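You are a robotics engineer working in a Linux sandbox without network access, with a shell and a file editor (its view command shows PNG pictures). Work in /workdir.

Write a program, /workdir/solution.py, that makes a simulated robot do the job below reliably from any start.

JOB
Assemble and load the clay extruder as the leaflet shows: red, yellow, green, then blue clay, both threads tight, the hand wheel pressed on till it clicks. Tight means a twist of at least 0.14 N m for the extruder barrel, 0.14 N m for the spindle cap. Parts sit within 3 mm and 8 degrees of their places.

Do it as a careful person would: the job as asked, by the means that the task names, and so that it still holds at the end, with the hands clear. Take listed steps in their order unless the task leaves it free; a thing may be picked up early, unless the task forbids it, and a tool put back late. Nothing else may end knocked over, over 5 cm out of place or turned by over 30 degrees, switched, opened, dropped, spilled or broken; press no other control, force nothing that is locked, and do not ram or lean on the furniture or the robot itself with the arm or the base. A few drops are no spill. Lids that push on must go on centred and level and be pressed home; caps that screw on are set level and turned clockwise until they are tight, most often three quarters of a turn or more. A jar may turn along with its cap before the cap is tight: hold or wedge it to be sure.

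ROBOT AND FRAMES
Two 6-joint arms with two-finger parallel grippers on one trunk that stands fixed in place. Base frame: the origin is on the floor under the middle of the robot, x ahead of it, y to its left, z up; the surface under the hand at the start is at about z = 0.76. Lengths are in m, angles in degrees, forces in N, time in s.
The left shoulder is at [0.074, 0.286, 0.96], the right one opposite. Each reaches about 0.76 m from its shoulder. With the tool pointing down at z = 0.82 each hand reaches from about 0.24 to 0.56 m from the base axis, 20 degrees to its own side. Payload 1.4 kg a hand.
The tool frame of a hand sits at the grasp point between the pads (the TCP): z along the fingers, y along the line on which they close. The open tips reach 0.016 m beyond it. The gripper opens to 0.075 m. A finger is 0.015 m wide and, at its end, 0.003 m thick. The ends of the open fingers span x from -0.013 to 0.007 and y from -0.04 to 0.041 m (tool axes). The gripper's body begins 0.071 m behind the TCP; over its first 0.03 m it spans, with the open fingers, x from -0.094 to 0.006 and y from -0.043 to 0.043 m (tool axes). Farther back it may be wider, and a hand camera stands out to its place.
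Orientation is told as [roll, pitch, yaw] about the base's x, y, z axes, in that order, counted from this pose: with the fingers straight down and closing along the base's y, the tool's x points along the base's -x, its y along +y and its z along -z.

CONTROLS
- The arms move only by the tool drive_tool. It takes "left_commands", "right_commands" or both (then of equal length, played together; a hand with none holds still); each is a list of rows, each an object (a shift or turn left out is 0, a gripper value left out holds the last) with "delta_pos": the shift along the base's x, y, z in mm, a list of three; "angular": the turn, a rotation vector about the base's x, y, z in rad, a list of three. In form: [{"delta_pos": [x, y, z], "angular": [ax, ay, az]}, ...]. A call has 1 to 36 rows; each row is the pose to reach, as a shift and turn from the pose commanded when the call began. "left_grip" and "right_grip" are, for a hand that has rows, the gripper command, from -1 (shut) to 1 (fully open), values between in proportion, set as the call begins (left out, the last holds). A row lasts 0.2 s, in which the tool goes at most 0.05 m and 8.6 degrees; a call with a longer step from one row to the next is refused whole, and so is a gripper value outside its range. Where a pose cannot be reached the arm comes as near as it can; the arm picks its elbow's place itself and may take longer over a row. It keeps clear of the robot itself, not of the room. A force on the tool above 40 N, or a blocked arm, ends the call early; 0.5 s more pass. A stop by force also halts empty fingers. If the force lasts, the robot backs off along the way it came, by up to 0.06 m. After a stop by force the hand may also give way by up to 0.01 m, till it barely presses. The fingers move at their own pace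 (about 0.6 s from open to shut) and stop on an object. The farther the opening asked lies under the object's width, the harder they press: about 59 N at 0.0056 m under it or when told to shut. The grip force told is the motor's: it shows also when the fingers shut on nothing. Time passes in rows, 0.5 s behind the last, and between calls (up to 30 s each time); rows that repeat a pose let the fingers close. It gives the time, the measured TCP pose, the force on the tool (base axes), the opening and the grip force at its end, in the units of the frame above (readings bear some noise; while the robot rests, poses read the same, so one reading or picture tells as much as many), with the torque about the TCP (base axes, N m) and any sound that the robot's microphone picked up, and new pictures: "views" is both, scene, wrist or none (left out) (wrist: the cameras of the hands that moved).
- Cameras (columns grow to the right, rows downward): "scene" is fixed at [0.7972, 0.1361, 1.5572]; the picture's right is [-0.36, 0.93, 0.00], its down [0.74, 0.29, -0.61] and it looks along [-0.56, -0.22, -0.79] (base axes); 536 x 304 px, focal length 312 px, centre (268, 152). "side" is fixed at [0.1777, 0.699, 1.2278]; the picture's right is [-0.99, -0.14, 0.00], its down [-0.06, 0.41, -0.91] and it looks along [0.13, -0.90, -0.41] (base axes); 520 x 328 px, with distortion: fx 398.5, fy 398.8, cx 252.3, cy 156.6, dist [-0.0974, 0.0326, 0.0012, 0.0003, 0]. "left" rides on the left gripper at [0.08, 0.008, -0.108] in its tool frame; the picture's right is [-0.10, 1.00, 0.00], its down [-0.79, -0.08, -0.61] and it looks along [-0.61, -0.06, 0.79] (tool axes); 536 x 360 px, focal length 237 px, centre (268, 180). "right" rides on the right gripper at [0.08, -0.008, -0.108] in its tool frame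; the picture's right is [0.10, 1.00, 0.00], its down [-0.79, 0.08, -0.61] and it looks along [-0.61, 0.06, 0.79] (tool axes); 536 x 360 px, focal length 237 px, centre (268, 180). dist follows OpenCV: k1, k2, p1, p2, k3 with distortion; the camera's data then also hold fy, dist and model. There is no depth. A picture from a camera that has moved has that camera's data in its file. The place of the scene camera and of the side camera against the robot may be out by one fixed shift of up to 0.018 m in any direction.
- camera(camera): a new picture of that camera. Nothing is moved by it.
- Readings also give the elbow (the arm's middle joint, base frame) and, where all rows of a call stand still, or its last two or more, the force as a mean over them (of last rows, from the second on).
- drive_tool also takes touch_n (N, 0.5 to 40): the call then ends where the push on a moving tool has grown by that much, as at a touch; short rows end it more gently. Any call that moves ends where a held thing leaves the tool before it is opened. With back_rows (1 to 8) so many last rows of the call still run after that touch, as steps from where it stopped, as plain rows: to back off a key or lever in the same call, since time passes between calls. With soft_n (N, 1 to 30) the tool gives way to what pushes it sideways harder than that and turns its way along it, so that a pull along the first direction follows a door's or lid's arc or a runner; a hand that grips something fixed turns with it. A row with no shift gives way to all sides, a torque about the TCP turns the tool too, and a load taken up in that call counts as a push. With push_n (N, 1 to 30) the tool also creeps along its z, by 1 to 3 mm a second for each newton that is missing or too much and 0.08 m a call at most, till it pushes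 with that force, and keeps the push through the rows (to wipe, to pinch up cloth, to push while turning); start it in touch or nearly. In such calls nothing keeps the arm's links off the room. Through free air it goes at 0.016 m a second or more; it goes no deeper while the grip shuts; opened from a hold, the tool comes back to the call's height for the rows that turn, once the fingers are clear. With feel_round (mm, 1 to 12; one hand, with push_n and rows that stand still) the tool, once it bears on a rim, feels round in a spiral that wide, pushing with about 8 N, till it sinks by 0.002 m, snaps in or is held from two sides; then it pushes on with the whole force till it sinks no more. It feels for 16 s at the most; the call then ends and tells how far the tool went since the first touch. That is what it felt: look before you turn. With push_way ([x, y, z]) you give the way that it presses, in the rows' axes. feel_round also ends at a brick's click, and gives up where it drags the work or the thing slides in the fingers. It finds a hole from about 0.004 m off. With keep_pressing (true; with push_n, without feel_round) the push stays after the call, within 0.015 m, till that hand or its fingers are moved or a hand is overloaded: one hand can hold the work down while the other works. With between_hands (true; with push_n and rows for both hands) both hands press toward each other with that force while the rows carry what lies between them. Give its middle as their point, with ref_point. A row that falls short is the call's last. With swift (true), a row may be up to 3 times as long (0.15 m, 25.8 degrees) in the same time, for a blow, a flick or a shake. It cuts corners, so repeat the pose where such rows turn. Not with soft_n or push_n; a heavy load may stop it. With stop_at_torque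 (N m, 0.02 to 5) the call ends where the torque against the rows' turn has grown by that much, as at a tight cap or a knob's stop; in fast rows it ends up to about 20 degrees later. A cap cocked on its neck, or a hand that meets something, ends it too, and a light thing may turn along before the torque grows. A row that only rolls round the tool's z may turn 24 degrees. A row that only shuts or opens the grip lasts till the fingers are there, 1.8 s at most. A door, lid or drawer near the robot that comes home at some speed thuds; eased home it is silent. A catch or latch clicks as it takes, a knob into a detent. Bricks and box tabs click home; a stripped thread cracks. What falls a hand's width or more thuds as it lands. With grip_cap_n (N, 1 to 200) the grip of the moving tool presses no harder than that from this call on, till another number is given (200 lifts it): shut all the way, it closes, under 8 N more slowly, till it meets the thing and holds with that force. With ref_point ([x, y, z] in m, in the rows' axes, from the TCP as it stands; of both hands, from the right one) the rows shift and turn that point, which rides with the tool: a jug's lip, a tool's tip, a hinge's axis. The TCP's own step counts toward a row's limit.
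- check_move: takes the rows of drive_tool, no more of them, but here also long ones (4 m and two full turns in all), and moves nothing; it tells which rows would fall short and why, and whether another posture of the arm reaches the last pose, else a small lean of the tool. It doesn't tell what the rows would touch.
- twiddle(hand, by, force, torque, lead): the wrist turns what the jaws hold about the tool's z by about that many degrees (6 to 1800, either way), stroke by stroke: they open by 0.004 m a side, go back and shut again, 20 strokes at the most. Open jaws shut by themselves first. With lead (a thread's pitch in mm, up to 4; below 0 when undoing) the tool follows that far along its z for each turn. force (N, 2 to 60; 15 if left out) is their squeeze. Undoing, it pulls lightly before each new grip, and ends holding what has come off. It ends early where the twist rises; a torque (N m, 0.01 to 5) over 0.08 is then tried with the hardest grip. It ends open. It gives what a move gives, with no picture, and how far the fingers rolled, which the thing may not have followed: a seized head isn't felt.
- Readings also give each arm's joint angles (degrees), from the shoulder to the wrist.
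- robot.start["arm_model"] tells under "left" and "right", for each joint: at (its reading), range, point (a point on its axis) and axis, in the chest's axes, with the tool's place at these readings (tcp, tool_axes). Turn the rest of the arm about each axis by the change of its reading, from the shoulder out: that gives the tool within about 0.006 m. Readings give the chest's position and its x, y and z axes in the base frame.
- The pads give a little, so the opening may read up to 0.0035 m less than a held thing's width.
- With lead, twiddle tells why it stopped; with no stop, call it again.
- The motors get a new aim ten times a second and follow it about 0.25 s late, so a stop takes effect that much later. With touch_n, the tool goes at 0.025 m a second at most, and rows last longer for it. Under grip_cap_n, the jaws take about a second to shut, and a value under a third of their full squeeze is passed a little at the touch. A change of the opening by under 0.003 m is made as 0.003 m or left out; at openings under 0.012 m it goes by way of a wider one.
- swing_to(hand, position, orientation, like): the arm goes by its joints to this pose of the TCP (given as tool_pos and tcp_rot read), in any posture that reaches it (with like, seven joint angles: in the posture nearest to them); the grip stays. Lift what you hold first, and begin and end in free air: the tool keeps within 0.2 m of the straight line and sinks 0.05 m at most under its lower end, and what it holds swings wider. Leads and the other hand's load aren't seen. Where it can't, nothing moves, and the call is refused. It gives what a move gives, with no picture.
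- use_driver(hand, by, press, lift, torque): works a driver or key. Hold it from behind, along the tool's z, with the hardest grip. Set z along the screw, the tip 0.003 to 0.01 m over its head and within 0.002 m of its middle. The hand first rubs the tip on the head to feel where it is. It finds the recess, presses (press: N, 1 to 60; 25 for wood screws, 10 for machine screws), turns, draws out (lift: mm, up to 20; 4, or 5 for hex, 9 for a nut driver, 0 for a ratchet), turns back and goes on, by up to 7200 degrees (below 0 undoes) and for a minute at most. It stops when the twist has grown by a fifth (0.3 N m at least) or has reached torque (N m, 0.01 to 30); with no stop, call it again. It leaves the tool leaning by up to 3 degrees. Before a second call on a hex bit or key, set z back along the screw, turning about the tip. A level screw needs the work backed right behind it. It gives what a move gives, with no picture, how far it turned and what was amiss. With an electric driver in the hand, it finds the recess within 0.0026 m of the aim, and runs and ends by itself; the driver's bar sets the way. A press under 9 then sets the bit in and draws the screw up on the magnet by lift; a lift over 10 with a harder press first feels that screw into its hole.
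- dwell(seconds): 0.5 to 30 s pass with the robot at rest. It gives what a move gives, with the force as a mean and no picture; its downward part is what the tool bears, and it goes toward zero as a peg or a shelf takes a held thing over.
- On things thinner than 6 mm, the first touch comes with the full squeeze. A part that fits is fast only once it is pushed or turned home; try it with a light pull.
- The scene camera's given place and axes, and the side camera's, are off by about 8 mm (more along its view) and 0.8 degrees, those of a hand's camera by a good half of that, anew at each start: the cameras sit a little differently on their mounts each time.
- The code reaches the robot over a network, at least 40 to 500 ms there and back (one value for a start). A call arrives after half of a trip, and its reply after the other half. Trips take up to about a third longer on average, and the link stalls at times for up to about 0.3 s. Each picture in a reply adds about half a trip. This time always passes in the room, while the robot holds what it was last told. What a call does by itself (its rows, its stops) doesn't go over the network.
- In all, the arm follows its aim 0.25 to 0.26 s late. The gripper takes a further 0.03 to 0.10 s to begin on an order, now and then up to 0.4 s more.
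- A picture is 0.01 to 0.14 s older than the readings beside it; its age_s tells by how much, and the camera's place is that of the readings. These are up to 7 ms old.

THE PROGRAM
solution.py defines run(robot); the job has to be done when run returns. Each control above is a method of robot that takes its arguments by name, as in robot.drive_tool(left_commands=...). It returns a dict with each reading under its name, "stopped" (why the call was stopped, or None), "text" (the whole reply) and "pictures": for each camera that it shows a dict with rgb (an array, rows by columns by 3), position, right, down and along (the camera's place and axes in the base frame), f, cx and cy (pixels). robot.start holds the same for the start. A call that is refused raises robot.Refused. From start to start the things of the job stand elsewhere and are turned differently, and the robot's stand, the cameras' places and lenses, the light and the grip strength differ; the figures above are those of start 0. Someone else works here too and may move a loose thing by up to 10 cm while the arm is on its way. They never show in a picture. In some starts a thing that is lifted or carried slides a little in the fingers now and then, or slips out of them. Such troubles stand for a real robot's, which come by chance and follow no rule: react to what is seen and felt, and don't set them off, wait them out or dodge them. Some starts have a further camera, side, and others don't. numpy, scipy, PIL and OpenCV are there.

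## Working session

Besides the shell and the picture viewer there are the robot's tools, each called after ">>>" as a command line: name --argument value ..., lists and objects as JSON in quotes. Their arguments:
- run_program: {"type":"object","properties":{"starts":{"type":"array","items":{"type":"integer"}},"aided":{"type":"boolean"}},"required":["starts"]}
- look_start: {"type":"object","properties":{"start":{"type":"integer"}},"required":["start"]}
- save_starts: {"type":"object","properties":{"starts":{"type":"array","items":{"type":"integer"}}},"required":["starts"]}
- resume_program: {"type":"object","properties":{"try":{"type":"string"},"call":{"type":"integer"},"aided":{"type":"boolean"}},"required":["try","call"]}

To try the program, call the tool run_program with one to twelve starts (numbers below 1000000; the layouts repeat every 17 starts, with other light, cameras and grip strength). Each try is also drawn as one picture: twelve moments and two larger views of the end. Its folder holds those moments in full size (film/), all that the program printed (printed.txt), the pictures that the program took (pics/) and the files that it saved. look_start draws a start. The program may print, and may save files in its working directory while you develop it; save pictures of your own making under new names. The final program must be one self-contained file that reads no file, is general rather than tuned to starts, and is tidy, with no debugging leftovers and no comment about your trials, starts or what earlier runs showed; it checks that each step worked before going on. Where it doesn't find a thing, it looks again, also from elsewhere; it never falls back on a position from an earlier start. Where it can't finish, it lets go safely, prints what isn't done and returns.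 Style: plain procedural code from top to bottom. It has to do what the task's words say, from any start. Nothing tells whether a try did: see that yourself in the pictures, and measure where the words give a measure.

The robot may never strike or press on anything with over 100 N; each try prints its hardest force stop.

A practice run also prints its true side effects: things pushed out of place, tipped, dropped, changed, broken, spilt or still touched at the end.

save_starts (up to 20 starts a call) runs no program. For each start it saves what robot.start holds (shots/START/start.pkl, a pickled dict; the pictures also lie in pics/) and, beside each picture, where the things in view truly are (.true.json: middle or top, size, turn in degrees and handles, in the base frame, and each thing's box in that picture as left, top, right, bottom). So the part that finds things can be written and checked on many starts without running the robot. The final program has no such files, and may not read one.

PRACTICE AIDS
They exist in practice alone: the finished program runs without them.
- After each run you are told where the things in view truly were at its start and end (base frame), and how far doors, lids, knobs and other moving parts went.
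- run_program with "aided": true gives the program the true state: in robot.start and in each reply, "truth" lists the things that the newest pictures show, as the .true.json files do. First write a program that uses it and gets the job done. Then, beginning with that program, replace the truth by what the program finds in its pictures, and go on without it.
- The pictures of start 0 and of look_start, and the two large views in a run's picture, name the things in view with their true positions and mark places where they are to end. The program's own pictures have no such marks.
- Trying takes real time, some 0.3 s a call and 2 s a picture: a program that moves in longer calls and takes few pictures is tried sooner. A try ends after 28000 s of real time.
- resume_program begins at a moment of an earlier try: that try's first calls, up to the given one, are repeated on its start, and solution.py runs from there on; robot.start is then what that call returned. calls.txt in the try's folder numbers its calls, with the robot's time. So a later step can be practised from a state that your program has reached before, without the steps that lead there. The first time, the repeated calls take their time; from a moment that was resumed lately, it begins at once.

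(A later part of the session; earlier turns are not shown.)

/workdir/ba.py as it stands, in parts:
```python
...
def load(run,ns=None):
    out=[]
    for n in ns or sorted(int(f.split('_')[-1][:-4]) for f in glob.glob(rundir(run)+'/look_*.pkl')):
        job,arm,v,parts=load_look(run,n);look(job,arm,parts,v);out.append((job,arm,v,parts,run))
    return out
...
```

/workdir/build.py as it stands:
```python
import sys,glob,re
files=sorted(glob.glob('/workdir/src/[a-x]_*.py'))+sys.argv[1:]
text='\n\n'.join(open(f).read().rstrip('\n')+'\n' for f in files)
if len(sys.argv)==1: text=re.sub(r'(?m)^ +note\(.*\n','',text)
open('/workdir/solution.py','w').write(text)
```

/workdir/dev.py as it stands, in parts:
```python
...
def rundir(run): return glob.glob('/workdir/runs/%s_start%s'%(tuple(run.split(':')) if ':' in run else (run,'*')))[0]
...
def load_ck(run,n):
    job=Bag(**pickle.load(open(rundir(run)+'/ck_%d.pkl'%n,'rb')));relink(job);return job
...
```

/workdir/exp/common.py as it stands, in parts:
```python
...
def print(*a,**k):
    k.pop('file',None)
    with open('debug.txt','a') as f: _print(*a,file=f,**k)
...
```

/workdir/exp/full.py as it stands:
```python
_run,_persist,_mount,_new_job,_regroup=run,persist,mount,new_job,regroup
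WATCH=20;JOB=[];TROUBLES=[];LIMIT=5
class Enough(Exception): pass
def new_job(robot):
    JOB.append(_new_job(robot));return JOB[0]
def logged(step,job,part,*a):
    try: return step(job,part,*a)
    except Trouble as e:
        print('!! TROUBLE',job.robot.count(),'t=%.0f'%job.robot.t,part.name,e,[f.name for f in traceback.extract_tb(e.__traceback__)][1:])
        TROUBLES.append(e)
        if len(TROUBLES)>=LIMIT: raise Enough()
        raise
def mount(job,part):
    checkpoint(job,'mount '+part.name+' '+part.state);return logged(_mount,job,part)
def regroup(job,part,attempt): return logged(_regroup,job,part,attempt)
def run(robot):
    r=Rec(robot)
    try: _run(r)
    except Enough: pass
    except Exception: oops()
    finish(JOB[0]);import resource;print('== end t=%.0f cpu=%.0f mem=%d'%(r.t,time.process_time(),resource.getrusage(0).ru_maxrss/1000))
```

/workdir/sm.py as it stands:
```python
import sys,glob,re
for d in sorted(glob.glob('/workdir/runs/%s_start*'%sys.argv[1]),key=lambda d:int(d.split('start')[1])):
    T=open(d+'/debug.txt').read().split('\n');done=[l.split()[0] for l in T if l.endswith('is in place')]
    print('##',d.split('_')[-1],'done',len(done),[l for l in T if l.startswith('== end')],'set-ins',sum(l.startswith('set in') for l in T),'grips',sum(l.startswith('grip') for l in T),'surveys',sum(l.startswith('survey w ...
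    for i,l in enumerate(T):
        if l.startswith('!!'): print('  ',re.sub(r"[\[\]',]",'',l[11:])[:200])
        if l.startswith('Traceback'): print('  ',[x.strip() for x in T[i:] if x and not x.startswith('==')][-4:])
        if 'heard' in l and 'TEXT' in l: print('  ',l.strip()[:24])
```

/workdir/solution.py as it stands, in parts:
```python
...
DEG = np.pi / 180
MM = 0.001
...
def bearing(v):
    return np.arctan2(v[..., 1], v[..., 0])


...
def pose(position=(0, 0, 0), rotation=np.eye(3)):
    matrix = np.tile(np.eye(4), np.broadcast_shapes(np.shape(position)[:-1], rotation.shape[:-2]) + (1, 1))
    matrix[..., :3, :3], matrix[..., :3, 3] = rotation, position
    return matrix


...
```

>>> run_program --starts '[52,53,54,56,57,58]'

```text
start 52: the program ran to its end; ended at 975 s after 506 calls; force stops 0; side effects: none; picture: runs/046_start52/film.png
truly, at the start (base frame, m): brass die middle [0.561, 0.208, 0.774], turned -126.0 degrees; clay pellet middle [0.41, -0.323, 0.778], turned -35.0 degrees; clay pellet middle [0.346, 0.0, 0.778], turned 57.0 degrees; clay pellet middle [0.49, -0.236, 0.778], turned 160.0 degrees; clay pellet middle [0.537, 0.104, 0.778], turned -150.0 degrees; piston middle [0.539, 0.056, 0.776], turned 66.0 degrees; extruder barrel middle [0.316, 0.121, 0.783], turned 153.0 degrees; spindle cap middle [0.351, -0.054, 0.783], turned 116.0 degrees; hand wheel middle [0.334, -0.244, 0.782], turned -124.0 degrees; extruder board middle [0.47, -0.04, 0.764], turned -90.0 degrees; extruder stand middle [0.52, -0.04, 0.799], turned -90.0 degrees
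truly, at the end (base frame, m): brass die middle [0.52, -0.039, 0.829], turned -153.0 degrees; clay pellet middle [0.52, -0.039, 0.844], turned -3.0 degrees; clay pellet middle [0.52, -0.039, 0.862], turned 17.0 degrees; clay pellet middle [0.52, -0.04, 0.88], turned -171.0 degrees; clay pellet middle [0.52, -0.039, 0.898], turned -134.0 degrees; piston middle [0.521, -0.04, 0.914], turned 96.0 degrees; extruder barrel middle [0.52, -0.039, 0.869], turned 158.0 degrees; spindle cap middle [0.52, -0.039, 0.947], turned -143.0 degrees; hand wheel middle [0.52, -0.039, 0.985], turned -155.0 degrees
truly, parts that move: cat's head turns from -20 (shut) to 20 (open) degrees: -0 at the start, -0 to -0 on the way, -0 at the end
die is in place
barrel is in place
red is in place
yellow is in place
green is in place
blue is in place
piston is in place
cap is in place
wheel is in place

start 53: the program ran to its end; ended at 1018 s after 484 calls; force stops 0; side effects: none; picture: runs/046_start53/film.png
truly, at the start (base frame, m): brass die middle [0.527, -0.209, 0.774], turned 60.0 degrees; clay pellet middle [0.409, -0.097, 0.778], turned 170.0 degrees; clay pellet middle [0.342, 0.038, 0.778], turned -41.0 degrees; clay pellet middle [0.43, -0.06, 0.778], turned 75.0 degrees; clay pellet middle [0.402, -0.011, 0.778], turned 63.0 degrees; piston middle [0.449, -0.132, 0.776], turned -14.0 degrees; extruder barrel middle [0.389, 0.214, 0.788], turned 161.0 degrees; spindle cap middle [0.455, 0.075, 0.783], turned 100.0 degrees; hand wheel middle [0.525, -0.289, 0.782], turned 45.0 degrees; extruder board middle [0.47, -0.04, 0.764], turned -90.0 degrees; extruder stand middle [0.52, -0.04, 0.799], turned -90.0 degrees
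truly, at the end (base frame, m): brass die middle [0.521, -0.039, 0.829], turned 84.0 degrees; clay pellet middle [0.522, -0.04, 0.844], turned 160.0 degrees; clay pellet middle [0.522, -0.04, 0.862], turned -62.0 degrees; clay pellet middle [0.522, -0.039, 0.88], turned 70.0 degrees; clay pellet middle [0.522, -0.04, 0.898], turned 53.0 degrees; piston middle [0.521, -0.04, 0.914], turned -10.0 degrees; extruder barrel middle [0.521, -0.04, 0.869], turned -143.0 degrees; spindle cap middle [0.521, -0.04, 0.947], turned 173.0 degrees; hand wheel middle [0.521, -0.04, 0.985], turned 74.0 degrees
die is in place
barrel is in place
red is in place
yellow is in place
green is in place
blue is in place
piston is in place
cap is in place
wheel is in place

start 54: the program ran to its end; ended at 1142 s after 464 calls; force stops 0; side effects: none; picture: runs/046_start54/film.png
truly, at the start (base frame, m): brass die middle [0.489, 0.265, 0.77], turned 169.0 degrees; clay pellet middle [0.469, -0.354, 0.769], turned 68.0 degrees; clay pellet middle [0.37, -0.284, 0.778], turned -171.0 degrees; clay pellet middle [0.548, -0.149, 0.778], turned -137.0 degrees; clay pellet middle [0.54, -0.236, 0.778], turned 28.0 degrees; piston middle [0.383, 0.042, 0.776], turned 131.0 degrees; extruder barrel middle [0.443, 0.17, 0.788], turned -135.0 degrees; spindle cap middle [0.552, -0.31, 0.783], turned -149.0 degrees; hand wheel middle [0.411, -0.055, 0.782], turned -91.0 degrees; extruder board middle [0.47, -0.04, 0.764], turned -90.0 degrees; extruder stand middle [0.52, -0.04, 0.799], turned -90.0 degrees
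truly, at the end (base frame, m): clay pellet middle [0.52, -0.04, 0.844], turned 176.0 degrees; clay pellet middle [0.519, -0.039, 0.862], turned -139.0 degrees; clay pellet middle [0.52, -0.04, 0.88], turned -130.0 degrees; clay pellet middle [0.52, -0.039, 0.898], turned 55.0 degrees; piston middle [0.519, -0.039, 0.914], turned 111.0 degrees; extruder barrel middle [0.52, -0.039, 0.869], turned -146.0 degrees; spindle cap middle [0.52, -0.039, 0.947], turned 180.0 degrees; hand wheel middle [0.52, -0.039, 0.985], turned -96.0 degrees
truly, parts that move: cat's head turns from -20 (shut) to 20 (open) degrees: -0 at the start, -0 to -0 on the way, -0 at the end
die is in place
barrel is in place
red is in place
yellow is in place
green is in place
blue is in place
piston is in place
cap is in place
wheel is in place

start 56: the program ran to its end; ended at 1052 s after 494 calls; force stops 0; side effects: none; picture: runs/046_start56/film.png
truly, at the start (base frame, m): brass die middle [0.205, 0.122, 0.765], turned 2.0 degrees; clay pellet middle [0.299, -0.172, 0.778], turned -32.0 degrees; clay pellet middle [0.237, -0.108, 0.778], turned -19.0 degrees; clay pellet middle [0.377, 0.118, 0.778], turned -18.0 degrees; clay pellet middle [0.246, 0.088, 0.778], turned 82.0 degrees; piston middle [0.231, 0.21, 0.776], turned 71.0 degrees; extruder barrel middle [0.391, 0.209, 0.788], turned -81.0 degrees; spindle cap middle [0.447, -0.233, 0.783], turned 42.0 degrees; hand wheel middle [0.327, 0.036, 0.782], turned -155.0 degrees; extruder board middle [0.37, 0.01, 0.764], turned -90.0 degrees; extruder stand middle [0.42, 0.01, 0.799], turned -90.0 degrees; extruder leaflet middle [0.642, -0.006, 0.893], turned -89.0 degrees
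truly, at the end (base frame, m): brass die middle [0.418, 0.009, 0.829], turned -91.0 degrees; clay pellet middle [0.417, 0.008, 0.844], turned -44.0 degrees; clay pellet middle [0.418, 0.01, 0.862], turned -92.0 degrees; clay pellet middle [0.418, 0.009, 0.88], turned -21.0 degrees; clay pellet middle [0.418, 0.009, 0.898], turned 51.0 degrees; piston middle [0.418, 0.009, 0.914], turned -3.0 degrees; extruder barrel middle [0.418, 0.009, 0.869], turned -148.0 degrees; spindle cap middle [0.418, 0.009, 0.947], turned -129.0 degrees; hand wheel middle [0.418, 0.009, 0.985], turned -139.0 degrees
die is in place
barrel is in place
red is in place
yellow is in place
green is in place
blue is in place
piston is in place
cap is in place
wheel is in place

start 57: the program ran to its end; ended at 1122 s after 541 calls; force stops 0; side effects: none; picture: runs/046_start57/film.png
truly, at the start (base frame, m): brass die middle [0.388, 0.283, 0.774], turned 81.0 degrees; clay pellet middle [0.553, -0.087, 0.778], turned 17.0 degrees; clay pellet middle [0.574, -0.227, 0.778], turned 1.0 degrees; clay pellet middle [0.359, -0.107, 0.772], turned 39.0 degrees; clay pellet middle [0.41, 0.203, 0.778], turned 5.0 degrees; piston middle [0.53, 0.19, 0.776], turned 18.0 degrees; extruder barrel middle [0.449, -0.024, 0.788], turned -27.0 degrees; spindle cap middle [0.418, -0.176, 0.783], turned 56.0 degrees; hand wheel middle [0.51, -0.176, 0.782], turned 82.0 degrees; extruder board middle [0.52, 0.06, 0.764], turned -90.0 degrees; extruder stand middle [0.57, 0.06, 0.799], turned -90.0 degrees
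truly, at the end (base frame, m): brass die middle [0.571, 0.06, 0.829], turned 64.0 degrees; clay pellet middle [0.571, 0.059, 0.844], turned 22.0 degrees; clay pellet middle [0.57, 0.059, 0.862], turned -18.0 degrees; clay pellet middle [0.571, 0.06, 0.88], turned 93.0 degrees; clay pellet middle [0.571, 0.06, 0.898], turned -8.0 degrees; piston middle [0.571, 0.06, 0.914], turned 8.0 degrees; extruder barrel middle [0.571, 0.06, 0.869], turned 179.0 degrees; spindle cap middle [0.571, 0.06, 0.947], turned -127.0 degrees; hand wheel middle [0.571, 0.06, 0.985], turned 101.0 degrees
die is in place
barrel is in place
red is in place
yellow is in place
green is in place
blue is in place
piston is in place
cap is in place
wheel is in place

start 58: the program ran to its end; ended at 1014 s after 479 calls; force stops 0; side effects: none; picture: runs/046_start58/film.png
truly, at the start (base frame, m): brass die middle [0.294, -0.157, 0.774], turned 89.0 degrees; clay pellet middle [0.507, -0.261, 0.778], turned -163.0 degrees; clay pellet middle [0.231, 0.074, 0.778], turned -131.0 degrees; clay pellet middle [0.407, -0.246, 0.778], turned -162.0 degrees; clay pellet middle [0.239, -0.112, 0.778], turned -56.0 degrees; piston middle [0.388, 0.321, 0.77], turned 77.0 degrees; extruder barrel middle [0.343, 0.181, 0.788], turned 64.0 degrees; spindle cap middle [0.315, 0.028, 0.783], turned -158.0 degrees; hand wheel middle [0.262, -0.056, 0.782], turned 65.0 degrees; extruder stand middle [0.42, 0.01, 0.799], turned -90.0 degrees; extruder board middle [0.37, 0.01, 0.764], turned -90.0 degrees; extruder leaflet middle [0.655, 0.063, 0.893], turned -92.0 degrees
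truly, at the end (base frame, m): brass die middle [0.421, 0.01, 0.829], turned 71.0 degrees; clay pellet middle [0.42, 0.011, 0.844], turned -106.0 degrees; clay pellet middle [0.421, 0.011, 0.862], turned -85.0 degrees; clay pellet middle [0.42, 0.011, 0.88], turned -139.0 degrees; clay pellet middle [0.42, 0.01, 0.898], turned -108.0 degrees; piston middle [0.42, 0.011, 0.914], turned -40.0 degrees; extruder barrel middle [0.42, 0.01, 0.869], turned 154.0 degrees; spindle cap middle [0.42, 0.01, 0.947], turned 155.0 degrees; hand wheel middle [0.42, 0.01, 0.985], turned 12.0 degrees
truly, parts that move: cat's head turns from -20 (shut) to 20 (open) degrees: -0 at the start, -0 to -0 on the way, -0 at the end
die is in place
barrel is in place
red is in place
yellow is in place
green is in place
blue is in place
piston is in place
cap: the left arm was stopped: row 7 (row 7: the arm would meet the other arm; short by 0.016 m and 4.0 degrees)
the left arm goes on by its readings: it found no way there; nothing moved
cap is in place
wheel is in place
```

```bash
cd /workdir && cp solution.py final_046.py && ls runs/046_start58 && grep -n "swing" runs/046_start58/calls.txt; ls runs/046_start58/pics | tail -3; OMP_NUM_THREADS=1 python - <<'E'
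from dev import *
import os
for run in ['044:%d'%s for s in (30,34,38,43,45,46)]+['043:%d'%s for s in (5,8,11,15)]:
    ns=sorted(int(f.split('_')[-1][:-4]) for f in glob.glob(rundir(run)+'/ck_*.pkl'));s='';last=None
    for n in ns:
        job=load_ck(run,n);k=sum(p.state=='fitted' for p in job.parts)
        if k in (0,1,2,7,8) and k!=last: s+=' | %d: %s %.1f'%(k,((job.stand.pose[:2,3]-[.05,0])/MM).round(1),bearing(job.stand.pose[:3,0])/DEG)
        last=k
    print(run,s)
E
```

```text
calls.txt
film
film.png
pics
printed.txt
solution.py
339:339 693.8 s swing_to
524_right.png
526_left.json
526_left.png
044:30  | 0: [ 0.3 -0.1] -0.0 | 1: [ 0.3 -0.2] -0.0 | 2: [0.6 0. ] -0.3 | 7: [ 0.4 -0.2] -0.2 | 8: [ 0.5 -0.2] -0.4
044:34  | 0: [ 0.3 -0.1] -0.0 | 1: [0.3 0. ] 0.0 | 2: [ 0.2 -0.2] -0.0 | 7: [ 0.1 -0.3] -0.1 | 8: [0.  0.2] -0.3
044:38  | 0: [ 0.7 -0.1] -0.0 | 1: [ 0.5 -0.1] -0.0 | 2: [ 0.7 -0.9] 0.7 | 7: [ 1.1 -1.6] 0.7 | 8: [ 0.2 -1.6] 0.1
044:43  | 0: [ 0.6 -0.1] -0.0 | 1: [ 0.5 -0.2] -0.1 | 2: [ 0.6 -0. ] -0.1 | 7: [0.4 0.1] -0.2 | 8: [0.4 0.2] -0.4
044:45  | 0: [ 0.6 -0.3] -0.1 | 1: [ 0.3 -0.1] -0.1 | 2: [0.3 0.1] -0.4 | 7: [0.3 0.2] -0.2 | 8: [0.4 0.3] -0.4
044:46  | 0: [0.4 0. ] -0.0 | 1: [ 0.4 -0. ] -0.0 | 2: [0.  0.9] -0.4 | 7: [0.2 0.4] -0.2 | 8: [0.1 0.5] -0.4
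043:5  | 0: [ 0.4 -0.4] 0.0 | 1: [ 0.2 -0.3] -0.0 | 2: [ 0.8 -0.2] -0.1 | 7: [0.6 0. ] -0.1 | 8: [1.  0.5] -0.2
043:8  | 0: [ 0.2 -0.3] 0.0 | 1: [ 0.2 -0.4] -0.0 | 2: [-0.  -0.2] -0.2 | 7: [0.2 0.3] -0.2 | 8: [-0.3  0.4] -0.5
043:11  | 0: [ 0.5 -0. ] -0.0 | 1: [0.2 0. ] -0.1 | 2: [0.3 0.5] -0.3 | 7: [0.2 0.2] -0.3 | 8: [0.1 0.7] -0.4
043:15  | 0: [ 0.6 -0. ] -0.0 | 1: [ 0.4 -0.2] -0.1 | 2: [ 1.2 -0. ] -0.1 | 7: [ 0.2 -0. ] -0.2 | 8: [0.2 0.3] -0.5
```

View /workdir/runs/046_start58/film.png

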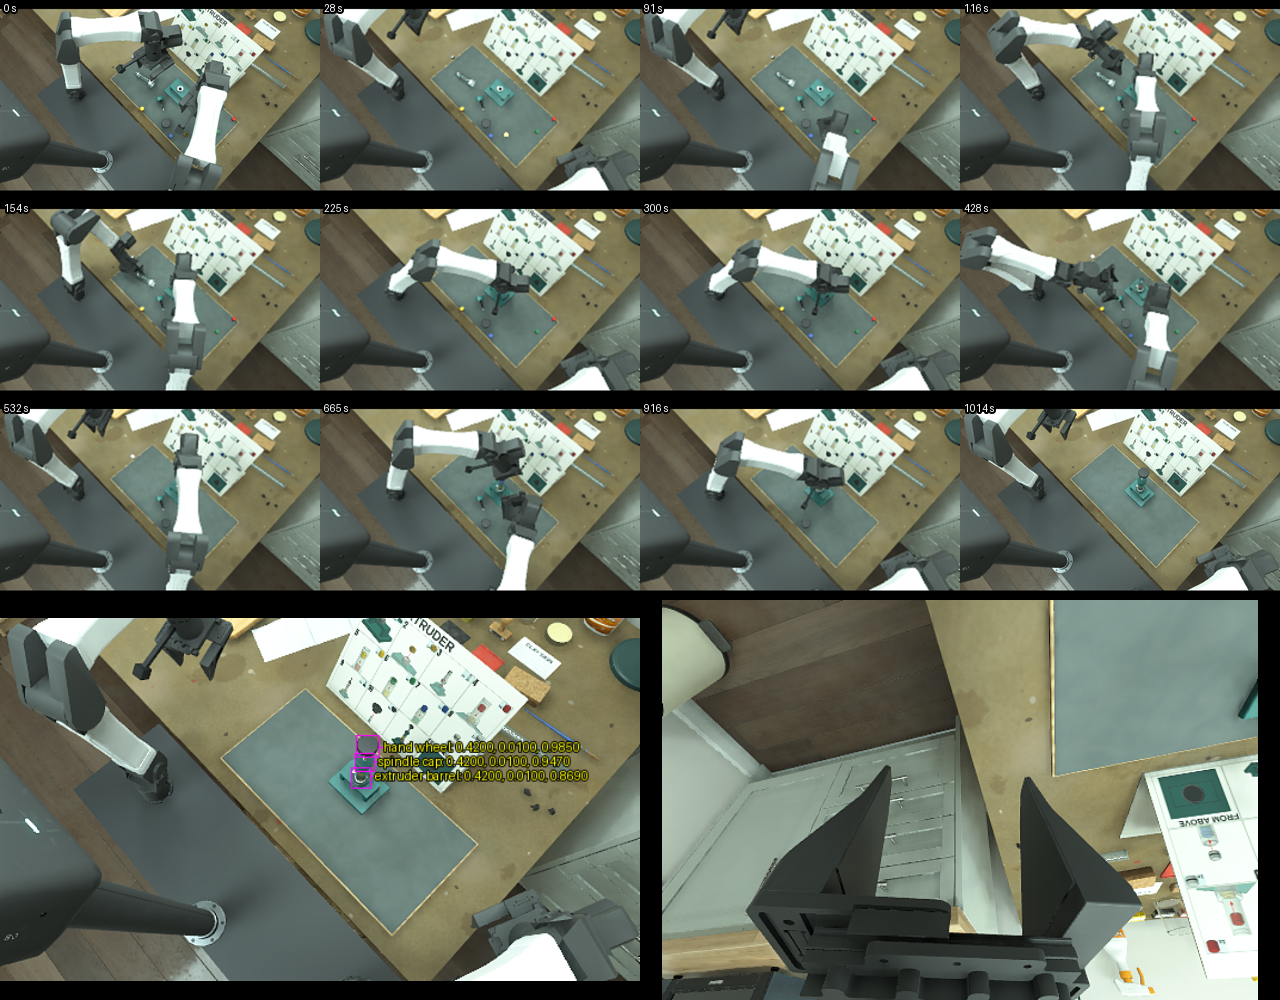

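```bash
cd /workdir && python - <<'E'
import cv2,json,glob
im=cv2.imread('start0/pics/000_scene.png');print(im.shape)
cv2.imwrite('v/a.png',cv2.resize(im,None,fx=1200/im.shape[1],fy=1200/im.shape[1],interpolation=cv2.INTER_CUBIC))
d=json.load(open(glob.glob('shots/0/pics/*scene.true.json')[0]));print({k:v for k,v in d.items() if k!='things'});print([t for t in d['things'] if 'stand' in t['name'] or 'die' in t['name']])
E
```

```text
(304, 536, 3)
{'time_s': 0.0}
[{'name': 'brass die', 'centre': [0.212, 0.064, 0.769], 'size': [0.022, 0.022, 0.011], 'yaw': 131.0, 'tilt': 25, 'foot_top_z': [0.758, 0.781], 'box': [311, 155, 318, 162]}, {'name': 'extruder stand', 'centre': [0.42, -0.04, 0.799], 'size': [0.12, 0.1, 0.06], 'yaw': -90.0, 'tilt': 0, 'foot_top_z': [0.769, 0.829], 'box': [230, 182, 284, 227]}]
```

View /workdir/v/a.png

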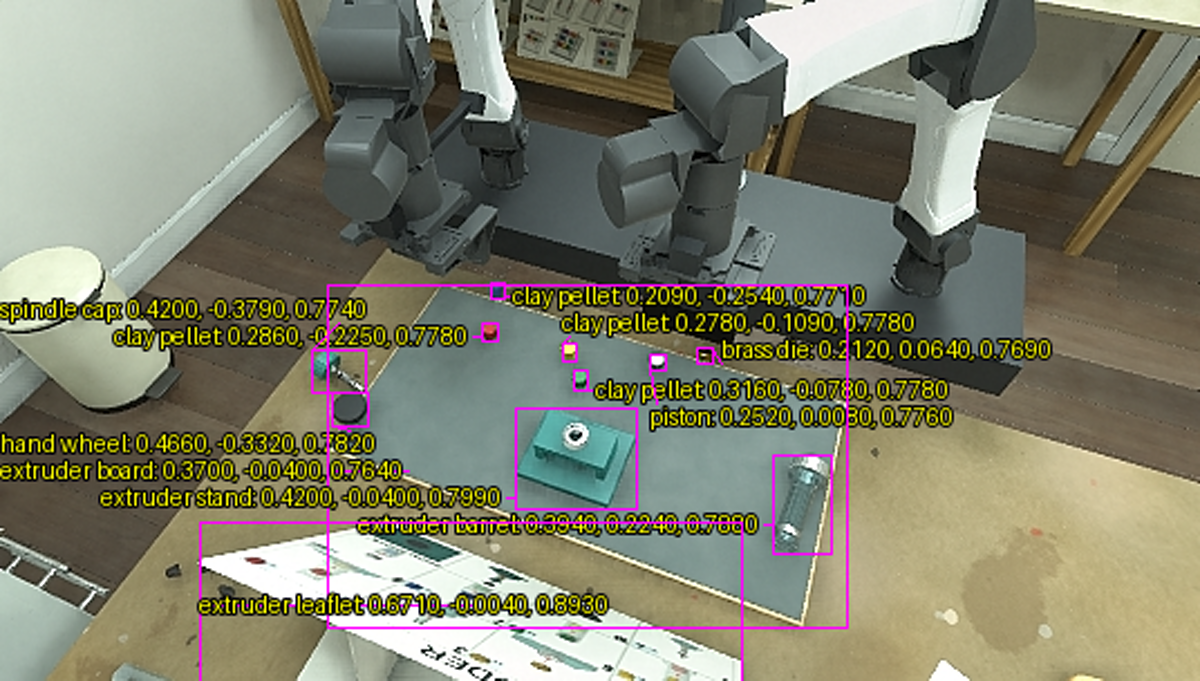

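```bash
cd /workdir && sed -i 's/^WATCH=20/WATCH=0/' exp/full.py && python build.py exp/common.py exp/full.py
```

```text
(no output)
```

>>> run_program --starts '[56,58,59,61,65,66]' --aided true

```text
start 56: the program ran to its end; ended at 1165 s after 569 calls; force stops 0; side effects: none; picture: runs/047_start56/film.png
truly, at the start (base frame, m): brass die middle [0.205, 0.122, 0.765], turned 2.0 degrees; clay pellet middle [0.299, -0.172, 0.778], turned -32.0 degrees; clay pellet middle [0.237, -0.108, 0.778], turned -19.0 degrees; clay pellet middle [0.377, 0.118, 0.778], turned -18.0 degrees; clay pellet middle [0.246, 0.088, 0.778], turned 82.0 degrees; piston middle [0.231, 0.21, 0.776], turned 71.0 degrees; extruder barrel middle [0.391, 0.209, 0.788], turned -81.0 degrees; spindle cap middle [0.447, -0.233, 0.783], turned 42.0 degrees; hand wheel middle [0.327, 0.036, 0.782], turned -155.0 degrees; extruder board middle [0.37, 0.01, 0.764], turned -90.0 degrees; extruder stand middle [0.42, 0.01, 0.799], turned -90.0 degrees; extruder leaflet middle [0.642, -0.006, 0.893], turned -89.0 degrees
truly, at the end (base frame, m): brass die middle [0.421, 0.01, 0.829], turned -90.0 degrees; clay pellet middle [0.421, 0.011, 0.844], turned -23.0 degrees; clay pellet middle [0.421, 0.01, 0.862], turned -78.0 degrees; clay pellet middle [0.421, 0.01, 0.88], turned -23.0 degrees; clay pellet middle [0.421, 0.011, 0.898], turned 49.0 degrees; piston middle [0.421, 0.01, 0.914], turned 1.0 degrees; extruder barrel middle [0.42, 0.01, 0.869], turned -142.0 degrees; spindle cap middle [0.42, 0.01, 0.947], turned -127.0 degrees; hand wheel middle [0.42, 0.01, 0.985], turned -144.0 degrees

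start 58: the program ran to its end; ended at 1039 s after 507 calls; force stops 0; side effects: none; picture: runs/047_start58/film.png
truly, at the start (base frame, m): brass die middle [0.294, -0.157, 0.774], turned 89.0 degrees; clay pellet middle [0.507, -0.261, 0.778], turned -163.0 degrees; clay pellet middle [0.231, 0.074, 0.778], turned -131.0 degrees; clay pellet middle [0.407, -0.246, 0.778], turned -162.0 degrees; clay pellet middle [0.239, -0.112, 0.778], turned -56.0 degrees; piston middle [0.388, 0.321, 0.77], turned 77.0 degrees; extruder barrel middle [0.343, 0.181, 0.788], turned 64.0 degrees; spindle cap middle [0.315, 0.028, 0.783], turned -158.0 degrees; hand wheel middle [0.262, -0.056, 0.782], turned 65.0 degrees; extruder stand middle [0.42, 0.01, 0.799], turned -90.0 degrees; extruder board middle [0.37, 0.01, 0.764], turned -90.0 degrees; extruder leaflet middle [0.655, 0.063, 0.893], turned -92.0 degrees
truly, at the end (base frame, m): brass die middle [0.42, 0.01, 0.829], turned 71.0 degrees; clay pellet middle [0.42, 0.01, 0.844], turned -123.0 degrees; clay pellet middle [0.419, 0.01, 0.862], turned -58.0 degrees; clay pellet middle [0.42, 0.01, 0.88], turned -129.0 degrees; clay pellet middle [0.42, 0.01, 0.898], turned -108.0 degrees; piston middle [0.42, 0.01, 0.914], turned -43.0 degrees; extruder barrel middle [0.42, 0.01, 0.869], turned 155.0 degrees; spindle cap middle [0.42, 0.01, 0.947], turned 156.0 degrees; hand wheel middle [0.42, 0.01, 0.985], turned 122.0 degrees
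truly, parts that move: cat's head turns from -20 (shut) to 20 (open) degrees: -0 at the start, -0 to -0 on the way, -0 at the end

start 59: the program ran to its end; ended at 1016 s after 528 calls; force stops 0; side effects: none; picture: runs/047_start59/film.png
truly, at the start (base frame, m): brass die middle [0.258, -0.123, 0.774], turned 2.0 degrees; clay pellet middle [0.323, 0.099, 0.778], turned 69.0 degrees; clay pellet middle [0.255, 0.191, 0.778], turned 79.0 degrees; clay pellet middle [0.444, -0.114, 0.778], turned 31.0 degrees; clay pellet middle [0.419, 0.101, 0.778], turned 7.0 degrees; piston middle [0.207, 0.173, 0.767], turned -97.0 degrees; extruder barrel middle [0.475, 0.256, 0.788], turned 93.0 degrees; spindle cap middle [0.506, -0.341, 0.774], turned -122.0 degrees; hand wheel middle [0.311, -0.309, 0.777], turned 178.0 degrees; extruder stand middle [0.42, 0.01, 0.799], turned -90.0 degrees; extruder board middle [0.37, 0.01, 0.764], turned -90.0 degrees; extruder leaflet middle [0.667, -0.01, 0.893], turned -88.0 degrees
truly, at the end (base frame, m): brass die middle [0.421, 0.01, 0.829], turned -47.0 degrees; clay pellet middle [0.42, 0.011, 0.844], turned 78.0 degrees; clay pellet middle [0.42, 0.009, 0.862], turned 125.0 degrees; clay pellet middle [0.421, 0.01, 0.88], turned 44.0 degrees; clay pellet middle [0.419, 0.01, 0.898], turned 57.0 degrees; piston middle [0.42, 0.01, 0.914], turned 148.0 degrees; extruder barrel middle [0.42, 0.01, 0.869], turned -173.0 degrees; spindle cap middle [0.42, 0.01, 0.947], turned 27.0 degrees; hand wheel middle [0.42, 0.01, 0.985], turned -50.0 degrees; extruder board middle [0.37, 0.01, 0.764], turned -90.0 degrees
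truly, parts that move: cat's head turns from -20 (shut) to 20 (open) degrees: -0 at the start, -0 to -0 on the way, -0 at the end

start 61: the program ran to its end; ended at 1034 s after 515 calls; force stops 0; side effects: none; picture: runs/047_start61/film.png
truly, at the start (base frame, m): brass die middle [0.332, -0.037, 0.774], turned 174.0 degrees; clay pellet middle [0.436, -0.088, 0.778], turned 75.0 degrees; clay pellet middle [0.342, 0.085, 0.778], turned 78.0 degrees; clay pellet middle [0.303, 0.038, 0.778], turned 2.0 degrees; clay pellet middle [0.335, 0.146, 0.778], turned -7.0 degrees; piston middle [0.362, 0.293, 0.776], turned 60.0 degrees; extruder barrel middle [0.416, 0.244, 0.788], turned 92.0 degrees; spindle cap middle [0.512, -0.156, 0.783], turned 75.0 degrees; hand wheel middle [0.351, -0.278, 0.782], turned -65.0 degrees; extruder board middle [0.42, 0.01, 0.764], turned -90.0 degrees; extruder stand middle [0.47, 0.01, 0.799], turned -90.0 degrees; extruder leaflet middle [0.7, -0.003, 0.893], turned -86.0 degrees
truly, at the end (base frame, m): brass die middle [0.47, 0.011, 0.829], turned 138.0 degrees; clay pellet middle [0.471, 0.01, 0.844], turned 46.0 degrees; clay pellet middle [0.47, 0.011, 0.862], turned 83.0 degrees; clay pellet middle [0.471, 0.01, 0.88], turned 51.0 degrees; clay pellet middle [0.47, 0.011, 0.898], turned 2.0 degrees; piston middle [0.47, 0.01, 0.914], turned 29.0 degrees; extruder barrel middle [0.47, 0.01, 0.869], turned -154.0 degrees; spindle cap middle [0.47, 0.01, 0.947], turned -129.0 degrees; hand wheel middle [0.47, 0.01, 0.985], turned -52.0 degrees

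start 65: the program ran to its end; ended at 1138 s after 536 calls; force stops 0; side effects: none; picture: runs/047_start65/film.png
truly, at the start (base frame, m): brass die middle [0.426, -0.075, 0.774], turned -118.0 degrees; clay pellet middle [0.531, -0.147, 0.778], turned 48.0 degrees; clay pellet middle [0.344, -0.17, 0.778], turned 104.0 degrees; clay pellet middle [0.394, -0.183, 0.778], turned 97.0 degrees; clay pellet middle [0.435, -0.304, 0.778], turned -86.0 degrees; piston middle [0.455, 0.276, 0.77], turned 0.0 degrees; extruder barrel middle [0.36, 0.145, 0.788], turned 71.0 degrees; spindle cap middle [0.417, 0.044, 0.783], turned 80.0 degrees; hand wheel middle [0.516, -0.3, 0.782], turned -56.0 degrees; extruder board middle [0.47, -0.04, 0.764], turned -90.0 degrees; extruder stand middle [0.52, -0.04, 0.799], turned -90.0 degrees
truly, at the end (base frame, m): brass die middle [0.521, -0.039, 0.829], turned -120.0 degrees; clay pellet middle [0.52, -0.04, 0.844], turned 49.0 degrees; clay pellet middle [0.522, -0.039, 0.862], turned 119.0 degrees; clay pellet middle [0.521, -0.04, 0.88], turned 110.0 degrees; clay pellet middle [0.521, -0.039, 0.898], turned -57.0 degrees; piston middle [0.521, -0.039, 0.914], turned -141.0 degrees; extruder barrel middle [0.521, -0.04, 0.869], turned -147.0 degrees; spindle cap middle [0.521, -0.04, 0.947], turned 146.0 degrees; hand wheel middle [0.521, -0.04, 0.985], turned -26.0 degrees
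truly, parts that move: cat's head turns from -20 (shut) to 20 (open) degrees: -0 at the start, -0 to -0 on the way, -0 at the end

start 66: the program ran to its end; ended at 1189 s after 559 calls; force stops 0; side effects: none; picture: runs/047_start66/film.png
truly, at the start (base frame, m): brass die middle [0.545, -0.038, 0.774], turned -143.0 degrees; clay pellet middle [0.33, -0.133, 0.778], turned -66.0 degrees; clay pellet middle [0.413, -0.192, 0.778], turned -101.0 degrees; clay pellet middle [0.308, 0.106, 0.769], turned -24.0 degrees; clay pellet middle [0.41, 0.022, 0.778], turned -60.0 degrees; piston middle [0.31, 0.063, 0.77], turned -94.0 degrees; extruder barrel middle [0.348, 0.261, 0.786], turned -97.0 degrees; spindle cap middle [0.496, 0.169, 0.783], turned -100.0 degrees; hand wheel middle [0.459, -0.14, 0.782], turned 0.0 degrees; extruder board middle [0.47, 0.06, 0.764], turned -90.0 degrees; extruder stand middle [0.52, 0.06, 0.799], turned -90.0 degrees
truly, at the end (base frame, m): clay pellet middle [0.52, 0.061, 0.844], turned -36.0 degrees; clay pellet middle [0.521, 0.06, 0.862], turned -87.0 degrees; clay pellet middle [0.52, 0.06, 0.88], turned -27.0 degrees; clay pellet middle [0.519, 0.06, 0.898], turned -48.0 degrees; piston middle [0.52, 0.06, 0.914], turned -86.0 degrees; extruder barrel middle [0.52, 0.06, 0.869], turned 135.0 degrees; spindle cap middle [0.52, 0.06, 0.947], turned 114.0 degrees; hand wheel middle [0.52, 0.06, 0.985], turned 23.0 degrees; extruder board middle [0.47, 0.06, 0.764], turned -90.0 degrees; extruder stand middle [0.52, 0.06, 0.799], turned -90.0 degrees
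```

```bash
cd /workdir && python sm.py 047 2>&1 | tail -80
```

```text
## start56 done 9 ['== end t=1165 cpu=149 mem=461'] set-ins 10 grips 10 surveys 2
   66 t=158 barrel the barrel slipped out of the fingers mount fetch take_up pick slide follow drive
   TEXT ['heard: snap']
## start58 done 9 ['== end t=1039 cpu=107 mem=422'] set-ins 9 grips 9 surveys 1
   TEXT ['heard: snap']
## start59 done 9 ['== end t=1016 cpu=120 mem=422'] set-ins 10 grips 10 surveys 1
   TEXT ['heard: snap']
## start61 done 9 ['== end t=1034 cpu=109 mem=423'] set-ins 9 grips 9 surveys 1
   TEXT ['heard: snap', 'st
## start65 done 9 ['== end t=1138 cpu=151 mem=435'] set-ins 10 grips 10 surveys 3
   331 t=669 piston the piston is not where it was mount fetch take_up pick
   TEXT ['heard: snap', 'st
## start66 done 9 ['== end t=1189 cpu=116 mem=421'] set-ins 9 grips 12 surveys 1
   TEXT ['heard: snap', 'st
```

```bash
cd /workdir && python build.py && python lint.py; cmp solution.py final_046.py && echo same; wc -l solution.py; ls
```

```text
unused top ['run'] twice []
[] 0
attrs never read set()
same
2207 solution.py
__pycache__
ba.py
build.py
cl.py
cmp.py
dev.py
ed.py
exp
final_046.py
kin0.py
lg.sh
lib0.py
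lint.py
looks.py
mont.py
old
pics
raw.py
runs
sfm.py
shots
sm.py
solution.py
src
src_044
start0
sv.py
t1.py
t10.py
t11.py
t12.py
t13.py
t13b.py
t14.py
t15.py
t16.py
t17.py
t18.py
t19.py
t2.py
t20.py
t21.py
t22.py
t23.py
t24.py
t25.py
t26.py
t27.py
t28.py
t29.py
t3.py
t30.py
t31.py
t32.py
t33.py
t34.py
t35.py
t36.py
t37.py
t38.py
t39.py
t4.py
t40.py
t41.py
t42.py
t43.py
t44.py
t45.py
t46.py
t47.py
t48.py
t49.py
t5.py
t50.py
t51.py
t52.py
t53.py
t54.py
t55.py
t56.py
t57.py
t58.py
t59.py
t6.py
t60.py
t61.py
t62.py
t63.py
t64.py
t65.py
t7.py
t70.py
t71.py
t72.py
t8.py
t9.py
t_truth.py
v
vis0.py
z.py
```

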